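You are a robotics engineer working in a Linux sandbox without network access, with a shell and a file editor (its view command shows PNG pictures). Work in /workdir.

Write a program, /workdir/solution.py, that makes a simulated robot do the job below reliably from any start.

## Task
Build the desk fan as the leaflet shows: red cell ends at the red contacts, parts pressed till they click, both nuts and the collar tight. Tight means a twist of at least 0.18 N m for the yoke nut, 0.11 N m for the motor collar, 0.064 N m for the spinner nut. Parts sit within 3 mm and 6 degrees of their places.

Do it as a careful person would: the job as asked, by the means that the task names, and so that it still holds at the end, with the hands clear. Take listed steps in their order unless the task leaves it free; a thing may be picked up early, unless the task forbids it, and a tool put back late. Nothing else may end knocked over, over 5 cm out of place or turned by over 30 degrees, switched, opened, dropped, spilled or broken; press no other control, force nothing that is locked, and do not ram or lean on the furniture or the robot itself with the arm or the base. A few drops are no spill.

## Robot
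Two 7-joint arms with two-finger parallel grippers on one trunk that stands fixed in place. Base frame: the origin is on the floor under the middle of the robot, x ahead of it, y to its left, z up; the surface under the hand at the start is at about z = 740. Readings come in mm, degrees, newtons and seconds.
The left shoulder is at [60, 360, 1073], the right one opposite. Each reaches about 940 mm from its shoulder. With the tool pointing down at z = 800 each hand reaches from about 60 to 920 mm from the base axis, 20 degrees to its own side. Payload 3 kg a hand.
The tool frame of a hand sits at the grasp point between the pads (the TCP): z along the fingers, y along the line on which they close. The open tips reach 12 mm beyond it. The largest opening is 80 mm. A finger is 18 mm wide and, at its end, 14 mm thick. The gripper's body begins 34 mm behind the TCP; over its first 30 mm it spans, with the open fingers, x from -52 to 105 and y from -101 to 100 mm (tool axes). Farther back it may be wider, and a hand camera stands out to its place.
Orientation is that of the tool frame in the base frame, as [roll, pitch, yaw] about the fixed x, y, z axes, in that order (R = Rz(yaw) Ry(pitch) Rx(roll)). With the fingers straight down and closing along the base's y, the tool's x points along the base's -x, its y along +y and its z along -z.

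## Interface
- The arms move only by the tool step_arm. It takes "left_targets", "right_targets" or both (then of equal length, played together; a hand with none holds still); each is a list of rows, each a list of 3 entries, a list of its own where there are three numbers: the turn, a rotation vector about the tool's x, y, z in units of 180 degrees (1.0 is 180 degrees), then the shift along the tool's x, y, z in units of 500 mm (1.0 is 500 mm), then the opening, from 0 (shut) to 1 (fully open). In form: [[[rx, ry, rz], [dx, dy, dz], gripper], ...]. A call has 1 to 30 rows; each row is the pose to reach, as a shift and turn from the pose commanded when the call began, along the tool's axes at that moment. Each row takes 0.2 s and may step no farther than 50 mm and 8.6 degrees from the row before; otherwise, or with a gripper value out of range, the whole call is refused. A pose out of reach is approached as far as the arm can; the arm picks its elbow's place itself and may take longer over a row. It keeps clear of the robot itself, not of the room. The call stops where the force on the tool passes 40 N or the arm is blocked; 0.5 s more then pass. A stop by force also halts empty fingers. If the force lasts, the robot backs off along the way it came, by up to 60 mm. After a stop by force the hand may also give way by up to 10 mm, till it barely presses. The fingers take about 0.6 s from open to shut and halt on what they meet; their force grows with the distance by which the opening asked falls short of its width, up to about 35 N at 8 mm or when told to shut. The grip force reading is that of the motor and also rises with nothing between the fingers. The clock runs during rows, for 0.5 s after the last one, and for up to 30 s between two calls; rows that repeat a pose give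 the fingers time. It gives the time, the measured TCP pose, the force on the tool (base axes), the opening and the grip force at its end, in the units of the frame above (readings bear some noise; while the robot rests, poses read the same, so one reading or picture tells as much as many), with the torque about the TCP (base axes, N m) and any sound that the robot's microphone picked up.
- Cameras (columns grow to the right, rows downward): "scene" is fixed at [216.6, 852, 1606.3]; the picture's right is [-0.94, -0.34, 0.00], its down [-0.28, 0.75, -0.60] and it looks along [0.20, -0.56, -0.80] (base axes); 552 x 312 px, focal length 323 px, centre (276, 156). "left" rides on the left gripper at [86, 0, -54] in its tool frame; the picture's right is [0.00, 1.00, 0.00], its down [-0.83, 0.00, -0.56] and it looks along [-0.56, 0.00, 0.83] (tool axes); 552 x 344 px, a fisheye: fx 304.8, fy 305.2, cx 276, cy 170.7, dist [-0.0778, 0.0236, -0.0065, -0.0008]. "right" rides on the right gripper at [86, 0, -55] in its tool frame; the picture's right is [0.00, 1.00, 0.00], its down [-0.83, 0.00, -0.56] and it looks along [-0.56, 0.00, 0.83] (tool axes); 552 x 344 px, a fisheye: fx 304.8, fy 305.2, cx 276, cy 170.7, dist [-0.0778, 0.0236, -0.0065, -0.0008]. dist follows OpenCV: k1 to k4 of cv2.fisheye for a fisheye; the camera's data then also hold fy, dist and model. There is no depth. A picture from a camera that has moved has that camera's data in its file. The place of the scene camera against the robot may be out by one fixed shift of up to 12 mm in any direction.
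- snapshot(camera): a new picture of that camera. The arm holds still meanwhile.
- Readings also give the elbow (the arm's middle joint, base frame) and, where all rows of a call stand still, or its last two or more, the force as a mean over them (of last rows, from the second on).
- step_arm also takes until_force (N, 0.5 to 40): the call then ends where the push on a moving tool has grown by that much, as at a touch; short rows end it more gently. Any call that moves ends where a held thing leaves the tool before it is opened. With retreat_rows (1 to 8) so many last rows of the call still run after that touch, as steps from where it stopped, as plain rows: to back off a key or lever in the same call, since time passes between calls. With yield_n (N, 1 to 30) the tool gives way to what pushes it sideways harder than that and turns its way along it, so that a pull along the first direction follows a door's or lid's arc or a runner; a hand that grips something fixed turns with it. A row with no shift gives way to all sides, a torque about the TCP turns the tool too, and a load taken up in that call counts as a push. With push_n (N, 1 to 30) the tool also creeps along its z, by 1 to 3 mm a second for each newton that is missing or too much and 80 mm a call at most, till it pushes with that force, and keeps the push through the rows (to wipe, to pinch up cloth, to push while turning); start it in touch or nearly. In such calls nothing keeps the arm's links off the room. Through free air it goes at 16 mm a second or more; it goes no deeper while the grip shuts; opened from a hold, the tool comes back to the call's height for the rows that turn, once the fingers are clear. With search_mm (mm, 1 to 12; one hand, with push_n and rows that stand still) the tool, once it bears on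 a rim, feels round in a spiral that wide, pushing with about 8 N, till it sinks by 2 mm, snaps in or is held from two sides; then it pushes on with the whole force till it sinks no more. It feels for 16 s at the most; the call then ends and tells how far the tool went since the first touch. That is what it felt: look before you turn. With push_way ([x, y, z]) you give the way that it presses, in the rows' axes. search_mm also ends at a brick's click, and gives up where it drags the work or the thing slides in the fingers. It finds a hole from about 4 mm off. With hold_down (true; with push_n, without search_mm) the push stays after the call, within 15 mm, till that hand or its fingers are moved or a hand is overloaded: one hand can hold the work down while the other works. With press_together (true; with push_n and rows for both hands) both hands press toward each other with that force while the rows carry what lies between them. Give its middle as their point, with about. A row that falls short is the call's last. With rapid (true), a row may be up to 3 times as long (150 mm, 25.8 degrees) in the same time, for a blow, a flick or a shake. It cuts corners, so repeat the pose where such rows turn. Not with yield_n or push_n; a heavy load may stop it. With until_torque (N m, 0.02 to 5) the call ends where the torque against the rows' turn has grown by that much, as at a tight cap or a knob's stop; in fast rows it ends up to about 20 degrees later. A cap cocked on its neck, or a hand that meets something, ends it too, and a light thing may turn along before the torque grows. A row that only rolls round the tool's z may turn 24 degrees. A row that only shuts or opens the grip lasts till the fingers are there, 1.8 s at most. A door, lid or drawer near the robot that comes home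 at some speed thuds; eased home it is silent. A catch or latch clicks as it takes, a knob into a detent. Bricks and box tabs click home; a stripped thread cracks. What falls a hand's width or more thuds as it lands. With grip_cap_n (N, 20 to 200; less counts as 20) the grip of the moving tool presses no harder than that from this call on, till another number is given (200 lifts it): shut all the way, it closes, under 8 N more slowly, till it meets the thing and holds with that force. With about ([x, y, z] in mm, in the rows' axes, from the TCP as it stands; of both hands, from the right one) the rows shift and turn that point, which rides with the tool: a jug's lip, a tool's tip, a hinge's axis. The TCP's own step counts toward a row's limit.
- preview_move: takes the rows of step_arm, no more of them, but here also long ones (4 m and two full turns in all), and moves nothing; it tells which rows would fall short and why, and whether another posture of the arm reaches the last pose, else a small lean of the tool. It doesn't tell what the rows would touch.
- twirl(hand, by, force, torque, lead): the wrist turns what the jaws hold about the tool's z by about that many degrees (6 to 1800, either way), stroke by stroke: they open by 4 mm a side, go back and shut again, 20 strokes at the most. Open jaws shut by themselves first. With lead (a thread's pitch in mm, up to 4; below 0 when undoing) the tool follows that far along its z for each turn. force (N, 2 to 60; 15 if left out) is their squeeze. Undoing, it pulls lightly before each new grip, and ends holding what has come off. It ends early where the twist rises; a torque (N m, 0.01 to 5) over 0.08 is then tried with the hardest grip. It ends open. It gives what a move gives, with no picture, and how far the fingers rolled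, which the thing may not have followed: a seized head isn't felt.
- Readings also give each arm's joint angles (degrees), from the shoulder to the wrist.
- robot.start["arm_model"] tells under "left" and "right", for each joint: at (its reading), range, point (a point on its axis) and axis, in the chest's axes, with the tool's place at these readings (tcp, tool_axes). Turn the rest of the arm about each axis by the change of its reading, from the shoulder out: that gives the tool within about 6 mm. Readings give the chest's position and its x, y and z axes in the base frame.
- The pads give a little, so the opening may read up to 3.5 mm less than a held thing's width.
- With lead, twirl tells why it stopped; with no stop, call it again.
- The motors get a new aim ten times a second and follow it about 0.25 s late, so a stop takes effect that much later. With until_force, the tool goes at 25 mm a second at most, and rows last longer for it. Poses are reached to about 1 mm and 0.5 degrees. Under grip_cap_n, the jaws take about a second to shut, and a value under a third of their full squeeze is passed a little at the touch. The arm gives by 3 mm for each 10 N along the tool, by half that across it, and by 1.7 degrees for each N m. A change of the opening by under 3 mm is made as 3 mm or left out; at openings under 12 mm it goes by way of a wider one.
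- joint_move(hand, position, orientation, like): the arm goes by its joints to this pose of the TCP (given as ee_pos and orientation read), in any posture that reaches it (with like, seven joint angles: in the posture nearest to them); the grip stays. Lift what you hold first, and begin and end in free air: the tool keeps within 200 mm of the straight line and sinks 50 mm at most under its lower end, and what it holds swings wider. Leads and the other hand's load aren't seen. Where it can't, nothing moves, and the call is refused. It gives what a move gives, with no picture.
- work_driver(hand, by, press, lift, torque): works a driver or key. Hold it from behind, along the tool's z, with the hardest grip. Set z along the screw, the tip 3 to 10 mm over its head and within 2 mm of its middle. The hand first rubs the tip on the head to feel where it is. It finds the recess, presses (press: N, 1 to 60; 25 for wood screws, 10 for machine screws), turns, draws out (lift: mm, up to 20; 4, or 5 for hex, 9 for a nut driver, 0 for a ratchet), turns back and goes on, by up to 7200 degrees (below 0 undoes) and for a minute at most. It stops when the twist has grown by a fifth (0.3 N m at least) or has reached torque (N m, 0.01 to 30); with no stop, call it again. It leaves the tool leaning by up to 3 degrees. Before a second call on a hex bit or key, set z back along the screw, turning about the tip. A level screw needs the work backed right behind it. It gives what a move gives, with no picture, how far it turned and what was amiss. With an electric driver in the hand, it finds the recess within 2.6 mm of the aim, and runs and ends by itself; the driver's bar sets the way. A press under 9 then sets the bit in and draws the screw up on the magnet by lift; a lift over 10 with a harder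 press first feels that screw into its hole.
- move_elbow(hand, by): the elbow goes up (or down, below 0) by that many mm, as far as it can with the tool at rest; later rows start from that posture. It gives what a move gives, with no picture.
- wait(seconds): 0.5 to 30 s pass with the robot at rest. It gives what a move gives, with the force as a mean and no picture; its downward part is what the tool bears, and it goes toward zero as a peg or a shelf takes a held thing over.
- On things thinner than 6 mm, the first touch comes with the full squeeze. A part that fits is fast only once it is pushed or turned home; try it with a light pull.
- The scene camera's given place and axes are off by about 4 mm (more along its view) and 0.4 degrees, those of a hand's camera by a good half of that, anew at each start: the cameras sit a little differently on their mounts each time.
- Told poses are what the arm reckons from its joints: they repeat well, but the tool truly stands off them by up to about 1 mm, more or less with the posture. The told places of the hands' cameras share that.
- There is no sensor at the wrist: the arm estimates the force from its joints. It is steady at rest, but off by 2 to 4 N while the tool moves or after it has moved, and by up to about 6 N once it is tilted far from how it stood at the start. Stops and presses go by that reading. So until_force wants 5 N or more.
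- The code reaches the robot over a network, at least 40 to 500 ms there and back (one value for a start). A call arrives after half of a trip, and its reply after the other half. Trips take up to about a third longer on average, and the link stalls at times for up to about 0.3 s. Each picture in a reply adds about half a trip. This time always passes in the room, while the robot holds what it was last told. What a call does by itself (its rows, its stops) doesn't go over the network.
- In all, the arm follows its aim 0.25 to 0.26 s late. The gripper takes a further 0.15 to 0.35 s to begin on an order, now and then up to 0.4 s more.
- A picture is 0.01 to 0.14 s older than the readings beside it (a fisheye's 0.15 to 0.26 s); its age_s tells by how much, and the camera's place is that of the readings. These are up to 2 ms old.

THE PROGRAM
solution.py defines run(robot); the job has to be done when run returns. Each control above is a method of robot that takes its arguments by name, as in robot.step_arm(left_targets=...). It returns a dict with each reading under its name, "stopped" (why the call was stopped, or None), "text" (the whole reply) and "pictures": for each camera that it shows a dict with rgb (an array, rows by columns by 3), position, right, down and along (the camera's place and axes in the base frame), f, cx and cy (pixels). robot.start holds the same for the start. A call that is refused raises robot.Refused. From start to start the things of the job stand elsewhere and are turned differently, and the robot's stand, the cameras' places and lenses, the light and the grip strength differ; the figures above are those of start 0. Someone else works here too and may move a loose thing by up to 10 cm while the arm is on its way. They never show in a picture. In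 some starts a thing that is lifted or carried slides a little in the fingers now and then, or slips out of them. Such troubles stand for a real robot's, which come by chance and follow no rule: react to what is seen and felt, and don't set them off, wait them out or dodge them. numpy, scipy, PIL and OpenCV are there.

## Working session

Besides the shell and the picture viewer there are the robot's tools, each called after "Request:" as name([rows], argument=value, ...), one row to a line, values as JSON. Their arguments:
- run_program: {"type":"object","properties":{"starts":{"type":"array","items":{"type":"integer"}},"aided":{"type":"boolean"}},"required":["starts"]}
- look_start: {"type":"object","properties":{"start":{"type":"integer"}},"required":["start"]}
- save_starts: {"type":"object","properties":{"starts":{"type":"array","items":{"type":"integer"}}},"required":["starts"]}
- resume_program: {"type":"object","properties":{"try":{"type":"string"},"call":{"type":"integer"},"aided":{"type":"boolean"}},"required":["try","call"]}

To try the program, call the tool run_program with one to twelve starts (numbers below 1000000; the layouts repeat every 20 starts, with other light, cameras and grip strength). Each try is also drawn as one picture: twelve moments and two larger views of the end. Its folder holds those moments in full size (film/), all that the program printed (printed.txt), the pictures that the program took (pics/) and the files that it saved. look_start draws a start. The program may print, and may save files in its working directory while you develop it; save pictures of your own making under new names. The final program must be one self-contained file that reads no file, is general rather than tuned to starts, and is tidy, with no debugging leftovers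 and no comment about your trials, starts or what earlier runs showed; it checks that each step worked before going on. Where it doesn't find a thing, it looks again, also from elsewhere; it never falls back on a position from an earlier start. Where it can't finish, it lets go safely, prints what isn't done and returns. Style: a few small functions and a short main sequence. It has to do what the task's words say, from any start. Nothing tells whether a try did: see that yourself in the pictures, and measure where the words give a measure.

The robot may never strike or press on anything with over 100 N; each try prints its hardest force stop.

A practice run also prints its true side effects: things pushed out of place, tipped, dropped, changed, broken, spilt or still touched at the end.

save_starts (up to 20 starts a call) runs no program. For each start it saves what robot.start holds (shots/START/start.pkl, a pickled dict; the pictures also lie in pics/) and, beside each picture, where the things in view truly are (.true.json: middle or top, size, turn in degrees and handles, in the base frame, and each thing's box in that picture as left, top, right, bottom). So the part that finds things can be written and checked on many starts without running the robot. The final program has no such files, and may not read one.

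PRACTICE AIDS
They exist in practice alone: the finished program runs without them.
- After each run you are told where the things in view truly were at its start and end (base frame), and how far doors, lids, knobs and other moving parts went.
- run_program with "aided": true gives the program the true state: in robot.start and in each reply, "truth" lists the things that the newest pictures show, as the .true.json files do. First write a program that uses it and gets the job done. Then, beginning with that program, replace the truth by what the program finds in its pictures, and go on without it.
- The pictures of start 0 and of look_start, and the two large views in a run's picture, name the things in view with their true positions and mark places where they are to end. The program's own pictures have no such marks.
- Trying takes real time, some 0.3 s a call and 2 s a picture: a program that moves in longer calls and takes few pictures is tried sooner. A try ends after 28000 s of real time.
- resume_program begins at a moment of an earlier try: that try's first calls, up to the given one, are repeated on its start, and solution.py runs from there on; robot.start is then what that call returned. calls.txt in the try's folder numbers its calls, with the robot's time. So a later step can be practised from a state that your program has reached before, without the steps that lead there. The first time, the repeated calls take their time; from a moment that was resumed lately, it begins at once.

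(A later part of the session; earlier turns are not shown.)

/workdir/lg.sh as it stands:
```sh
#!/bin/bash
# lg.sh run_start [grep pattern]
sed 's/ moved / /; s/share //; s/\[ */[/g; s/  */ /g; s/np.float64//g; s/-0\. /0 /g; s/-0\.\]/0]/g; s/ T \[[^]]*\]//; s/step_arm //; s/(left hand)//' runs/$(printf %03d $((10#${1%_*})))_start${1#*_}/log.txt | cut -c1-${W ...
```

View /workdir/runs/040_start92/film.png

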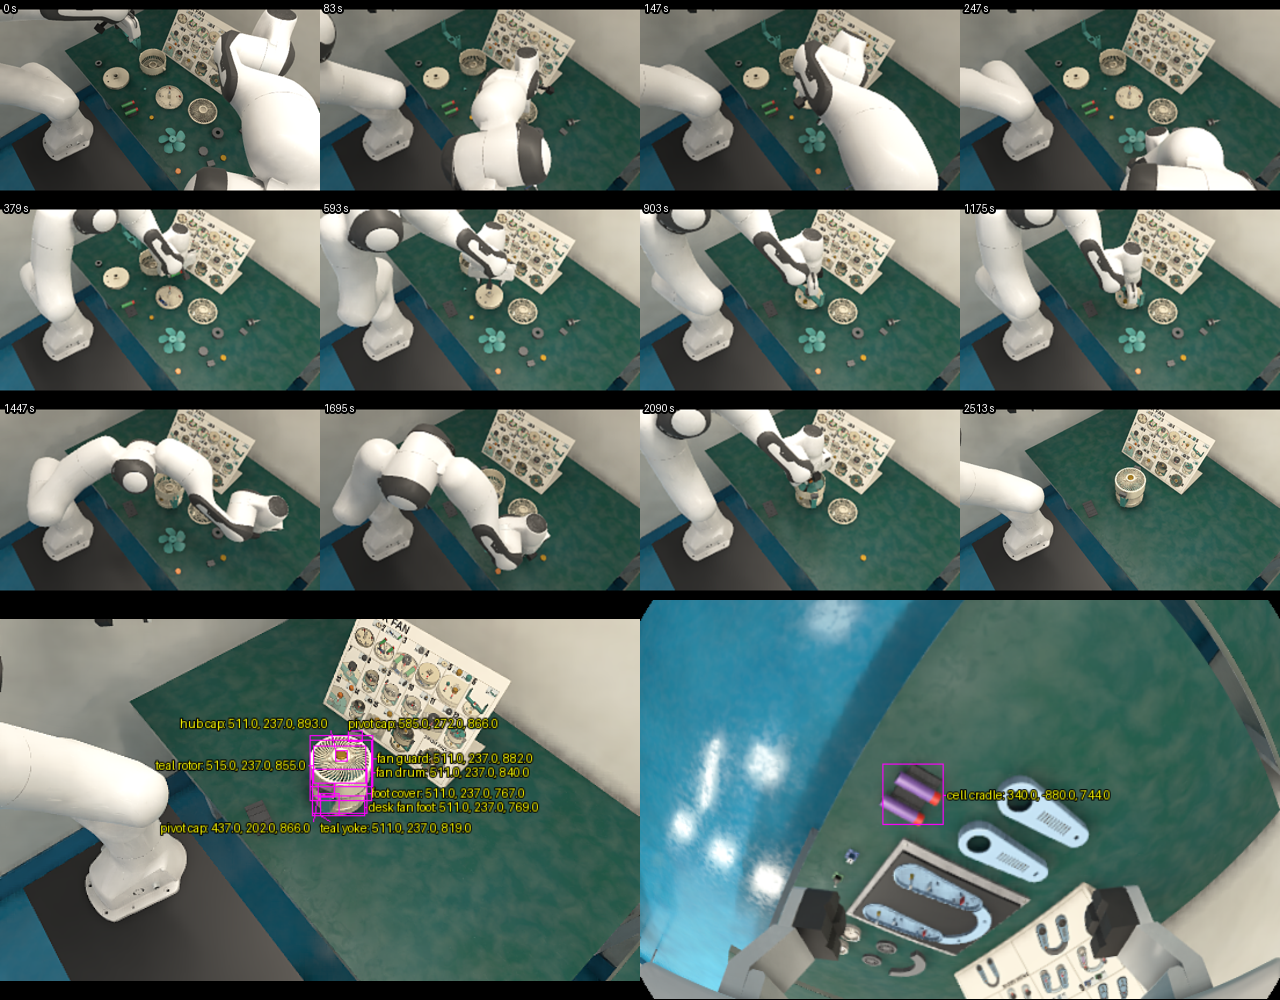

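```bash
cd /workdir && for s in 92 99; do echo "--- $s"; W=130 ./lg.sh 40_$s | awk '/state before spinner/{f=1} /state before guard/{f=0} f' | grep -E 'stroke|height|!!|gap|seat' | cut -c1-100 | awk '/stroke/{printf "%s(%s,%s) ",$3,$5,$8;next}{print}' ; done
```

```text
--- 92
 gap spinner nut 0.55 [-0.1 0.1] 0.37 [-0.6 1.3 0.1] 0
 seat spinner nut [0. 0.1 6.7] 0.00
70(-0.01,-0.60) 70(0.02,-0.90) 70(0.07,-1.00) 70(0.05,-1.60) 70(0.05,-0.40) 70(0.09,-0.80)  height 5.47 1.17 77.49 1
70(0.04,-0.20) 70(0.07,-1.00) 70(0.02,-0.50) 70(0.08,-0.70) 70(-0.02,-0.90) 70(0.00,-1.60)  height 4.17 2.33 79.26 2
!! Setback: the spinner nut is tight before it is down
 seat spinner nut [-0.2 0 4.4] 0.00
70(0.11,-0.60) 70(0.03,-0.70) 70(0.02,-0.70) 70(0.07,0.00) 70(0.17,-0.30) 70(0.13,-0.60)  height 3.06 3.50 0.07 0
70(0.17,-0.40) 70(-0.05,0.10) 70(0.08,-0.20) 70(-0.01,-0.60) 70(0.08,-0.70) 70(0.06,-0.40)  height 1.80 4.67 0.02 0
70(0.12,0.10) 70(0.09,-0.20) 70(-0.04,-0.40) 70(-0.09,-2.10) 70(0.10,0.10) 70(-0.05,0.40)  height 0.46 5.83 0.07 0
60.00(0.18,0.10)  height 0.21 6.00 -0.29 0
26(0.38,0.30)  height 0.49 6.07 11.90 1
26(0.40,0.20)  height 0.64 6.14 25.55 2
--- 99
 gap spinner nut 0.35 [-0.2 -0.5] 0.13 [-1.7 0.9 5.3] 0
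 seat spinner nut [0.1 -0.1 6. ] -60.00
70(0.01,-0.10) 70(0.04,-1.30) 70(0.02,-1.80) 70(0.10,-0.40) 70(0.03,-0.60) 70(0.08,-0.60)  height 4.57 1.17 4.80 1
70(-0.09,0.00) 70(-0.07,-1.20) 70(0.03,-0.70) 70(-0.04,-1.40) 70(-0.05,-1.40) 70(0.15,-1.90)  height 3.47 2.33 -1.13 1
70(0.01,0.60) 70(0.13,-0.50) 70(-0.06,-1.20) 70(-0.02,-0.40) 70(0.13,-1.00) 70(0.07,-1.20)  height 2.51 3.50 3.07 2
!! Setback: the spinner nut is tight before it is down
 seat spinner nut [0. -0.1 2.7] -60.00
70(0.05,-0.70) 70(0.06,-1.10) 70(0.13,-1.50) 70(0.02,-0.60) 70(0.14,-1.50) 70(-0.02,-0.70)  height 1.28 4.67 -0.06 0
70(-0.01,-0.60) 70(0.04,-1.20) 70(0.20,-1.40) 70(0.13,-1.00) 70(0.14,-1.00) 70(0.03,-0.20)  height -0.13 5.83 0.25 0
60.00(0.36,0.20)  height -0.01 6.00 -0.08 1
26(0.22,0.00)  height -0.31 6.07 6.10 2
```

```bash
cd /workdir && for s in 93 94 95 97; do echo "--- $s"; W=130 ./lg.sh 40_$s | awk '/state before spinner/{f=1} /state before guard/{f=0} f' | grep -E 'stroke|height|!!|gap|seat' | cut -c1-100 | awk '/stroke/{printf "%.0f(%s,%s) ",$3,$5,$8;next}{print}' ; done
```

```text
--- 93
 gap spinner nut -0.56 [0.1 -0.7] 0.14 [0.4 -2.8 1.8] 0
 seat spinner nut [0.1 0.1 6.6] 60.00
70(0.24,-0.90) 70(0.01,0.10) 70(0.22,-0.50) 70(0.12,-1.80) 70(0.16,0.10) 70(0.18,-0.50)  height 5.39 1.17 -0.24 0
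70(0.21,-0.50) 70(0.22,0.00) 70(0.13,-0.60) 70(0.19,0.30) 70(0.14,-1.10) 70(0.18,0.20)  height 4.15 2.33 69.95 1
70(0.22,-0.80) 70(0.25,-0.90) 70(0.15,-1.10) 70(0.22,-0.70) 70(0.20,-1.00) 70(0.15,0.00)  height 2.80 3.50 0.12 1
70(0.21,-0.60) 70(0.16,-1.10) 70(0.08,-0.90) 70(0.24,-0.70) 70(0.29,-1.20) 70(0.13,0.30)  height 1.99 4.67 5.26 2
--- 94
 gap spinner nut 0.24 [-0.2 -0.3] 0.23 [2.5 -0.3 2.2] 0
 seat spinner nut [-0.3 -0.1 6.5] 0.00
70(0.08,-0.70) 70(0.12,-0.60) 70(0.15,-1.50) 70(0.10,-0.40) 70(0.02,-1.10) 70(0.06,-0.10)  height 5.17 1.17 0.22 0
70(0.02,-0.10) 70(0.15,-0.20) 70(0.12,0.20) 70(0.06,-0.90) 70(0.09,-0.90) 70(0.04,-1.40)  height 3.89 2.33 0.29 0
70(0.03,-0.30) 70(0.15,-0.40) 70(0.08,-0.60) 70(0.07,-0.70) 70(0.13,-0.70) 70(0.04,-1.40)  height 2.89 3.50 0.27 0
70(0.05,0.20) 70(0.13,0.50) 70(0.15,-0.70) 70(0.01,-0.70) 70(0.06,-0.70) 70(0.01,-0.70)  height 1.39 4.67 0.10 0
70(0.09,0.00) 70(0.07,-0.40) 70(0.01,-0.90) 70(0.00,-0.90) 70(0.07,-1.60) 70(0.07,-0.70)  height 0.17 5.83 0.58 0
60(0.15,0.10)  height 0.04 6.00 -0.04 0
26(0.45,0.40)  height 0.51 6.07 6.71 1
26(0.42,0.60)  height 0.79 6.14 24.98 2
--- 95
 gap spinner nut 0.39 [-0.2 0.6] 0.11 [-2.8 2.1 0.5] 0
 seat spinner nut [0. -0.1 5.9] -30.00
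70(0.14,-0.40) 70(-0.07,-0.50) 70(0.02,-1.00) 70(-0.27,-0.30) 70(0.06,-1.40) 70(0.06,-1.10)  height 5.03 1.17 0.04 0
70(-0.06,-0.10) 70(-0.01,-0.10) 70(-0.13,-0.80) 70(0.09,-1.20) 70(0.02,-1.20) 70(-0.20,-1.80)  height 3.72 2.33 0.05 0
70(0.05,-0.30) 70(0.06,-1.80) 70(-0.06,-1.50) 70(-0.02,-1.20) 70(0.10,-1.00) 70(0.01,-1.70)  height 2.43 3.50 0.41 0
70(0.06,0.10) 70(0.08,-0.20) 70(-0.05,-1.10) 70(0.11,-0.60) 70(-0.05,0.30) 70(0.03,-1.20)  height 1.32 4.67 -0.14 0
70(0.12,-0.90) 70(0.00,-0.90) 70(-0.09,-0.60) 70(-0.03,-1.00) 70(0.09,-0.50) 70(0.22,-0.70)  height 0.07 5.83 -0.01 0
60(0.12,-0.10)  height -0.10 6.00 -0.04 0
26(0.35,-0.10)  height 0.05 6.07 2.52 1
26(0.33,-0.50)  height -0.22 6.14 0.82 2
--- 97
 gap spinner nut 0.80 [-0.5 0.4] 0.20 [-1.5 -1.2 0.3] 0
 seat spinner nut [0. 0 5.8] -60.00
70(0.01,0.00) 70(0.02,0.20) 70(-0.06,-0.30) 70(0.09,0.70) 70(-0.04,-1.10) 70(-0.11,0.50)  height 4.72 1.17 0.21 0
70(0.00,-0.30) 70(-0.10,0.50) 70(-0.02,-0.60) 70(-0.08,-1.10) 70(-0.09,-1.00) 70(-0.04,0.10)  height 4.06 2.33 -0.12 0
70(0.07,-0.40) 70(0.02,0.10) 70(0.01,-0.20) 70(-0.04,-0.10) 70(-0.02,-0.70) 70(-0.03,-0.90)  height 2.67 3.50 0.09 0
70(0.04,-0.10) 70(0.01,-1.30) 70(0.04,0.20) 70(-0.01,-0.90) 70(-0.06,0.00) 70(0.00,-0.70)  height 1.48 4.67 -0.16 0
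70(-0.04,-0.30) 70(-0.04,-1.20) 70(0.05,-0.40) 70(0.04,-0.70) 70(-0.08,-0.60) 70(-0.09,0.30)  height 0.26 5.83 -0.15 0
60(0.24,-0.70)  height 0.04 6.00 0.02 0
26(0.30,0.00)  height 0.04 6.07 7.80 1
26(0.40,0.00)  height -0.12 6.14 0.12 2
```

```bash
cd /workdir && for s in 92 93 94 95 97 99; do echo "--- $s"; W=130 ./lg.sh 40_$s | awk '/state before collar/{f=1} /state before rotor/{f=0} f' | grep -E 'stroke|height|!!|gap|seat' | cut -c1-100 | awk '/stroke/{printf "%.0f(%s) ",$3,$5;next}{print}' ; done
```

```text
--- 92
 gap collar -0.17 [-0.8 -0.2] 0.10 [-1. 0.7 0.4] 0
 seat collar [0.1 -0.1 5.7] 0.00
70(0.05) 70(0.03) 70(0.05) 70(0.07) 70(0.03) 70(-0.02)  height 6.00 1.17 -0.28 0
70(0.13) 70(-0.03) 70(0.04) 70(0.09) 70(0.05) 70(0.04)  height 4.07 2.33 -1.17 0
70(0.08) 70(-0.05) 70(0.06)  height 3.00 2.92 -1.11 0
30(0.18)  height 0.81 3.00 35.26 1
26(0.44)  height 0.66 3.07 -1.60 2
--- 93
 gap collar 0.42 [-0.6 0.4] 0.09 [0.9 -2. 2.2] 0
 seat collar [-0.2 -0.2 5.4] 0.00
70(0.34) 70(0.26) 70(0.12) 70(0.11) 70(0.15) 70(0.13)  height 5.76 1.17 0.22 0
70(0.24) 70(0.11) 70(0.26) 70(0.08) 70(0.23) 70(0.15)  height 3.84 2.33 -2.41 0
70(0.27) 70(0.13) 70(0.30)  height 1.04 2.92 -0.08 0
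30(0.44)  height 1.07 3.00 -0.21 0
26(0.37)  height 1.06 3.07 25.27 1
26(0.56)  height 1.19 3.14 25.50 2
--- 94
 gap collar 0.60 [-0.8 0.3] 0.02 [1.4 -1.8 0.8] 0
 seat collar [0.1 -0.1 5.3] -0.00
70(0.01) 70(0.09) 70(0.06) 70(0.06) 70(0.14) 70(0.10)  height 5.01 1.17 -4.79 0
70(0.10) 70(0.17) 70(0.02) 70(0.15) 70(0.18) 70(0.14)  height 4.21 2.33 -0.03 0
70(0.20) 70(0.10) 70(0.10)  height 2.88 2.92 -0.08 0
30(0.29)  height 0.72 3.00 0.19 0
26(0.37)  height 0.91 3.07 23.67 1
26(0.47)  height 0.76 3.14 26.04 2
--- 95
 gap collar 0.70 [-0.3 0.7] 0.13 [-2.6 2.2 -1.7] 0
 seat collar [-0.2 0.1 5.3] -75.00
70(0.11) 70(-0.15) 70(0.03) 70(-0.10) 70(-0.13) 70(0.00)  height 2.93 1.17 -0.14 0
70(0.03) 70(0.06) 70(-0.08) 70(-0.04) 70(-0.16) 70(-0.03)  height 1.05 2.33 -0.15 0
70(0.14) 70(0.16) 70(-0.10)  height 0.67 2.92 -0.23 0
30(0.02)  height 0.70 3.00 0.14 0
26(0.43)  height 0.41 3.07 23.87 1
26(0.50)  height 0.67 3.14 25.20 2
--- 97
 gap collar 0.36 [0 0.1] 0.07 [-1.1 -0.7 4.9] 0
 seat collar [-0.2 0.1 6. ] 60.00
70(0.06) 70(-0.01) 70(-0.06) 70(-0.04) 70(-0.10) 70(-0.03)  height 3.53 1.17 -0.06 0
70(0.09) 70(-0.02) 70(0.00) 70(-0.07) 70(-0.05) 70(-0.16)  height 1.71 2.33 0.01 0
70(-0.03) 70(0.05) 70(0.04)  height 0.90 2.92 -0.08 0
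30(0.06)  height 0.85 3.00 0.28 0
26(0.31)  height 0.67 3.07 25.41 1
26(0.14)  height 1.02 3.14 25.31 2
--- 99
 gap collar 0.49 [-0.1 0.3] 0.22 [-1.4 0.6 -1.2] 0
 seat collar [-0.2 -0.1 6. ] 0.00
70(0.16) 70(-0.11) 70(-0.01) 70(-0.16) 70(-0.28) 70(-0.04)  height 3.06 1.17 1.41 0
70(0.05) 70(-0.03) 70(0.03) 70(-0.01) 70(-0.03) 70(-0.23)  height 2.40 2.33 61.83 1
70(0.03) 70(0.04) 70(0.42)  height 1.23 2.92 47.07 2
```

```bash
cd /workdir && for s in 92 93 94 95 97 99; do echo "--- $s"; W=130 ./lg.sh 40_$s | awk '/state before yoke nut/{f=1} /state before drum/{f=0} f' | grep -E 'stroke|height|!!|gap|seat' | cut -c1-100 | awk '/stroke/{last=$5;n++;if($5>mx)mx=$5;next}/height/{printf "[%s t%s h%s s%.0f Tz%s mx%s] ",n,$3,$2,$4,last,mx;n=0;mx=-1;next}{print}' ; done
```

```text
--- 92
 gap yoke nut -0.16 [0. 0.4] 0.07 [0.8 -1.3 0.8] 0
 seat yoke nut [-0.1 0.2 8.6] -60.00
[6 t0.43 h7.20 s-0 Tz-0.04 mx0.10] [6 t0.87 h7.13 s-0 Tz0.07 mx0.17] [6 t1.30 h6.58 s0 Tz0.13 mx0.13] [6 t1.73 h6.01 s-0 Tz0.09 mx0.11] [6 t2.17 h5.45 s0 Tz0.04 mx0.13] [6 t2.60 h5.09 s-0 Tz0.04 mx0.09] [6 t3.03 h4.54 s0 Tz0.10 mx0.14] [6 t3.47 h4.22 s-0 Tz-0.01 mx0.11] [6 t3.90 h3.70 s0 Tz0.04 mx0.15] [6 t4.33 h2.99 s0 Tz0.04 mx0.13] [6 t4.77 h2.75 s-0 Tz0.04 mx0.08] [6 t5.20 h1.97 s-0 Tz0.08 mx0.14] [6 t5.63 h1.64 s0 Tz-0.01 mx0.07] [3 t5.85 h1.07 s0 Tz-0.03 mx0.07] [1 t5.92 h1.28 s-0 Tz-0.03 mx-0.03] [1 t5.99 h1.21 s0 Tz0.04 mx0.04] [1 t6.07 h1.18 s0 Tz0.32 mx0.32] [1 t6.14 h0.91 s10 Tz0.42 mx0.42] [1 t6.21 h0.60 s14 Tz0.44 mx0.44] --- 93
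 gap yoke nut -0.59 [-0.6 0.4] 0.17 [1.5 -1.1 1. ] 0
 seat yoke nut [-0.3 0.1 8.8] -45.00
[6 t0.43 h7.69 s-0 Tz0.13 mx0.32] [6 t0.87 h7.16 s-0 Tz0.29 mx0.29] [6 t1.30 h6.79 s0 Tz0.30 mx0.30] [6 t1.73 h6.37 s0 Tz0.21 mx0.30] [6 t2.17 h5.97 s0 Tz0.16 mx0.30] [6 t2.60 h4.98 s-0 Tz0.16 mx0.32] [6 t3.03 h4.40 s0 Tz0.14 mx0.30] [6 t3.47 h3.51 s-0 Tz0.20 mx0.30] [6 t3.90 h3.20 s-0 Tz0.21 mx0.28] [6 t4.33 h2.92 s0 Tz0.25 mx0.33] [6 t4.77 h2.16 s-0 Tz0.15 mx0.30] [6 t5.20 h1.93 s0 Tz0.17 mx0.38] [6 t5.63 h1.25 s0 Tz0.19 mx0.29] [3 t5.85 h1.20 s-0 Tz0.26 mx0.35] [1 t5.92 h1.00 s0 Tz0.19 mx0.19] [1 t5.99 h0.92 s-0 Tz0.29 mx0.29] [1 t6.07 h0.94 s0 Tz0.54 mx0.54] [1 t6.14 h0.79 s17 Tz0.47 mx0.47] [1 t6.21 h0.75 s22 Tz0.66 mx0.66] --- 94
 gap yoke nut 0.21 [0. 0.6] 0.39 [1.2 -1.4 0.9] 0
 seat yoke nut [0 0 8.6] -60.00
[6 t0.43 h7.03 s0 Tz-0.02 mx0.19] [6 t0.87 h6.30 s-0 Tz-0.01 mx0.16] [6 t1.30 h5.98 s-0 Tz0.01 mx0.11] [6 t1.73 h5.22 s-0 Tz0.06 mx0.07] [6 t2.17 h4.97 s-0 Tz0.15 mx0.15] [6 t2.60 h4.20 s-0 Tz0.05 mx0.05] [6 t3.03 h3.59 s-0 Tz-0.02 mx0.09] [6 t3.47 h3.14 s0 Tz0.03 mx0.13] [6 t3.90 h2.56 s-0 Tz0.03 mx0.09] [6 t4.33 h2.17 s-0 Tz0.11 mx0.11] [6 t4.77 h1.85 s0 Tz0.01 mx0.14] [6 t5.20 h0.96 s-0 Tz-0.09 mx0.15] [6 t5.63 h0.69 s-0 Tz0.08 mx0.11] [3 t5.85 h0.40 s-0 Tz0.05 mx0.21] [1 t5.92 h0.55 s0 Tz0.06 mx0.06] [1 t5.99 h0.30 s0 Tz0.23 mx0.23] [1 t6.07 h0.25 s0 Tz0.60 mx0.60] [1 t6.14 h0.32 s14 Tz0.43 mx0.43] --- 95
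 gap yoke nut -0.57 [0 0.5] 0.13 [-0.9 0.9 0.2] 0
 seat yoke nut [0.1 0.2 8.1] 75.00
[6 t0.43 h6.98 s-0 Tz-0.10 mx0.16] [6 t0.87 h6.55 s-0 Tz0.01 mx0.15] [6 t1.30 h6.16 s-0 Tz-0.11 mx0.08] [6 t1.73 h5.85 s0 Tz0.06 mx0.08] [6 t2.17 h5.12 s0 Tz0.16 mx0.16] [6 t2.60 h4.52 s1 Tz0.03 mx0.05] [6 t3.03 h3.89 s-0 Tz0.00 mx0.19] [6 t3.47 h3.32 s0 Tz0.20 mx0.20] [6 t3.90 h2.99 s0 Tz-0.06 mx0.15] [6 t4.33 h2.53 s0 Tz-0.11 mx0.05] [6 t4.77 h2.13 s0 Tz-0.02 mx0.10] [6 t5.20 h1.26 s0 Tz-0.20 mx0.03] [6 t5.63 h0.83 s-0 Tz0.02 mx0.11] [3 t5.85 h0.37 s-0 Tz-0.05 mx0.05] [1 t5.92 h0.44 s0 Tz0.19 mx0.19] [1 t5.99 h0.44 s-0 Tz0.07 mx0.07] [1 t6.07 h0.39 s0 Tz0.35 mx0.35] [1 t6.14 h0.29 s15 Tz0.37 mx0.37] [1 t6.21 h0.19 s17 Tz0.61 mx0.61] --- 97
 gap yoke nut -0.02 [-0.3 -0.3] 0.09 [1. -0.7 -0.5] 0
 seat yoke nut [0.1 0 7.8] 45.00
[6 t0.43 h7.04 s0 Tz-0.01 mx0.06] [6 t0.87 h6.32 s-0 Tz-0.12 mx0.03] [6 t1.30 h5.85 s0 Tz0.04 mx0.04] [6 t1.73 h5.39 s-0 Tz-0.03 mx0.08] [6 t2.17 h4.60 s-0 Tz0.05 mx0.05] [6 t2.60 h4.08 s-0 Tz-0.12 mx0.06] [6 t3.03 h3.51 s-0 Tz-0.02 mx0.06] [6 t3.47 h3.26 s-0 Tz-0.11 mx-0.04] [6 t3.90 h2.49 s-0 Tz-0.04 mx0.02] [6 t4.33 h1.87 s0 Tz-0.04 mx0.09] [6 t4.77 h1.37 s-0 Tz-0.20 mx0.00] [6 t5.20 h0.92 s0 Tz-0.14 mx-0.03] [6 t5.63 h0.47 s-0 Tz-0.11 mx-0.02] [3 t5.85 h0.13 s0 Tz-0.12 mx-0.03] [1 t5.92 h0.04 s0 Tz0.01 mx0.01] [1 t5.99 h-0.07 s0 Tz-0.03 mx-0.03] [1 t6.07 h-0.16 s0 Tz0.26 mx0.26] [1 t6.14 h-0.07 s16 Tz0.33 mx0.33] [1 t6.21 h-0.19 s23 Tz0.26 mx0.26] --- 99
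 gap yoke nut -0.59 [-0.1 -0.1] 0.32 [-5.2 1.9 4.5] 0
 seat yoke nut [0.3 0 8.4] -15.00
[6 t0.43 h7.07 s-0 Tz0.01 mx0.01] [6 t0.87 h6.90 s-0 Tz-0.27 mx0.00] [6 t1.30 h6.36 s0 Tz-0.04 mx0.01] [6 t1.73 h5.60 s0 Tz-0.04 mx0.04] [5 t2.09 h5.22 s-0 Tz0.17 mx0.17] [6 t2.53 h4.74 s0 Tz-0.07 mx0.06] [6 t2.96 h4.12 s0 Tz0.00 mx0.00] [6 t3.39 h3.48 s-0 Tz-0.01 mx0.06] [6 t3.83 h2.99 s-0 Tz-0.11 mx-0.01] [6 t4.26 h2.78 s-0 Tz-0.03 mx-0.01] [6 t4.69 h2.15 s-0 Tz-0.08 mx0.02] [6 t5.13 h1.74 s-0 Tz-0.18 mx-0.12] [6 t5.56 h1.37 s0 Tz-0.18 mx0.05] [4 t5.85 h0.83 s0 Tz-0.16 mx-0.12] [1 t5.92 h0.88 s0 Tz-0.05 mx-0.05] [1 t5.99 h0.79 s0 Tz0.09 mx0.09] [1 t6.07 h0.53 s-0 Tz0.35 mx0.35] [1 t6.14 h0.60 s2 Tz0.31 mx0.31] 
```

```bash
cd /workdir && W=190 ./lg.sh 40_99 | awk '/state before motor/{f=1} /state before rotor/{f=0} f' | grep -vE 'fit (inspect|pick)' | awk '/stroke/{printf "%.0f(%s,%s) ",$3,$5,$8;next}{print}'
```

```text
== state before motor call 867 t 1748.60
 pick motor right tilt -30 48 stage 1 [442. -202.]
 width 31.30
 pick motor left tilt 0 0 stage 0 home
 width 30.70
 fit regard 909 motor 0.82 [0 -0.1 -0.4] [0 0 0.] err [-0.2 0.6 0.8]
 fit regard 911 motor 0.77 [0 0.3 0.2] [0 -0.1 0. ] err [-0.8 0.8 1.1]
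 fit line_up 909 foot 12 0.48 [-0.3 -0.3 -0.1] [0 0 0.1] z+0.1 err [-0.2 0. 0.3] y0.1
 gap motor 14.03 [-0.3 0.4] 0.36 [-4. 1.4 7.5] 0
 fit regard 920 motor 0.80 [0 -0.2 -0.2] [0 -1.4 0. ] err [0.4 0.9 0.3] tilt1
 fit regard 922 motor 0.78 [0. 0. 0.3] [0 -0.1 0. ] err [-0.3 0.2 0.3]
 fit line_up 920 foot 12 0.48 [0.2 0.2 -0.1] [0 0 0.] z+0.2 err [0 0.2 0.2] y0.1
 gap motor 0.59 [0.2 -0.3] 0.03 [-4.1 2.3 -1.5] 0
 touch motor 3.38 [-1.1 -0.1 -0.3] 0
 # 935 {'heard': 'snap'}
 pressed motor 2.08 [-5.8 2.3 19.9] 1
 fit follow_foot 938 foot 13 0.53 [0.3 0.2 -0.3] [0 0. 0] z+0.5 err [0.3 0.4 -0.1] y-0.9
== state before collar call 940 t 1884.20
 pick collar left tilt 0 0 stage 0 home
 width 51.10
 fit regard 954 collar 0.70 [0 0.3 -0.2] [0 0.1 0. ] err [-0.2 1.1 0.2]
 fit regard 956 collar 0.72 [0 -0.2 0. ] [0 0. 0] err [-0.1 0 0.1]
 fit line_up 954 foot 13 0.43 [-0.1 -0.3 0.2] [0. 0 -0.1] z-0.2 err [0.2 0.1 0.6] y-1.0
 gap collar 0.49 [-0.1 0.3] 0.22 [-1.4 0.6 -1.2] 0
 fit follow_foot 966 foot 14 0.55 [0.3 0. -0.3] [0 0. -0.1] z+0.1 err [0.5 0.1 0.3] y-0.1
 fit confirm 966 collar 0.66 [-0.2 -0.1 1. ] [0. 0. 0.] err [0.2 0. 0.2]
 seat collar [-0.2 -0.1 6. ] 0.00
70(0.16,-0.10) 70(-0.11,-1.20) 70(-0.01,-1.30) 70(-0.16,-0.90) 70(-0.28,-0.90) 70(-0.04,-0.50)  fit follow_foot 985 foot 14 0.53 [1.3 0.9 0. ] [0 0. -1.4] 3s err [-0.2 1. 0.4] y-0.5
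 fit tighten 985 collar 0.60 [0. 0. -1.9] [0. 0. 0.] err [-0.5 -0.1 -0.7]
 height 3.06 1.17 1.41 0
 truth [('foot', [590.0, 132.0, 769.0], -157.0, 0), ('collar', [590.0, 133.0, 833.0], -127.0, 0)]
70(0.05,-1.00) 70(-0.03,-2.20) 70(0.03,-1.70) 70(-0.01,-0.70) 70(-0.03,-1.80) 70(-0.23,-1.30)  fit follow_foot 1002 foot 14 0.47 [0.3 -0.6 0 ] [0. 0. -61.8] 3s err [0.1 0.5 0.4] y27.7
 fit tighten 1002 collar 0.71 [0 0 -0.7] [0. 0. 0] err [-0.2 -0.3 0.6]
 height 2.40 2.33 61.83 1
 truth [('foot', [590.0, 132.0, 769.0], -157.0, 0), ('collar', [590.0, 133.0, 831.0], 174.0, 0)]
70(0.03,-0.30) 70(0.04,-0.40) 70(0.42,-1.70)  fit follow_foot 1013 foot 14 0.39 [0.7 -2.4 0 ] [0. 0. -47.1] err [0.8 0. 0.4] y27.6
 fit tighten 1013 collar 0.69 [0. 0 -1.2] [0. 0. 0] err [-0.2 0.4 -0.6]
 height 1.23 2.92 47.07 2
 truth [('foot', [590.0, 130.0, 769.0], 156.0, 0), ('collar', [591.0, 130.0, 831.0], -32.0, 0)]
 fit follow_foot 1015 foot 14 0.33 [0.4 0. -0.3] [0 0 -0.6] z+0.3 err [1.2 0.1 0.1] y27.0
```

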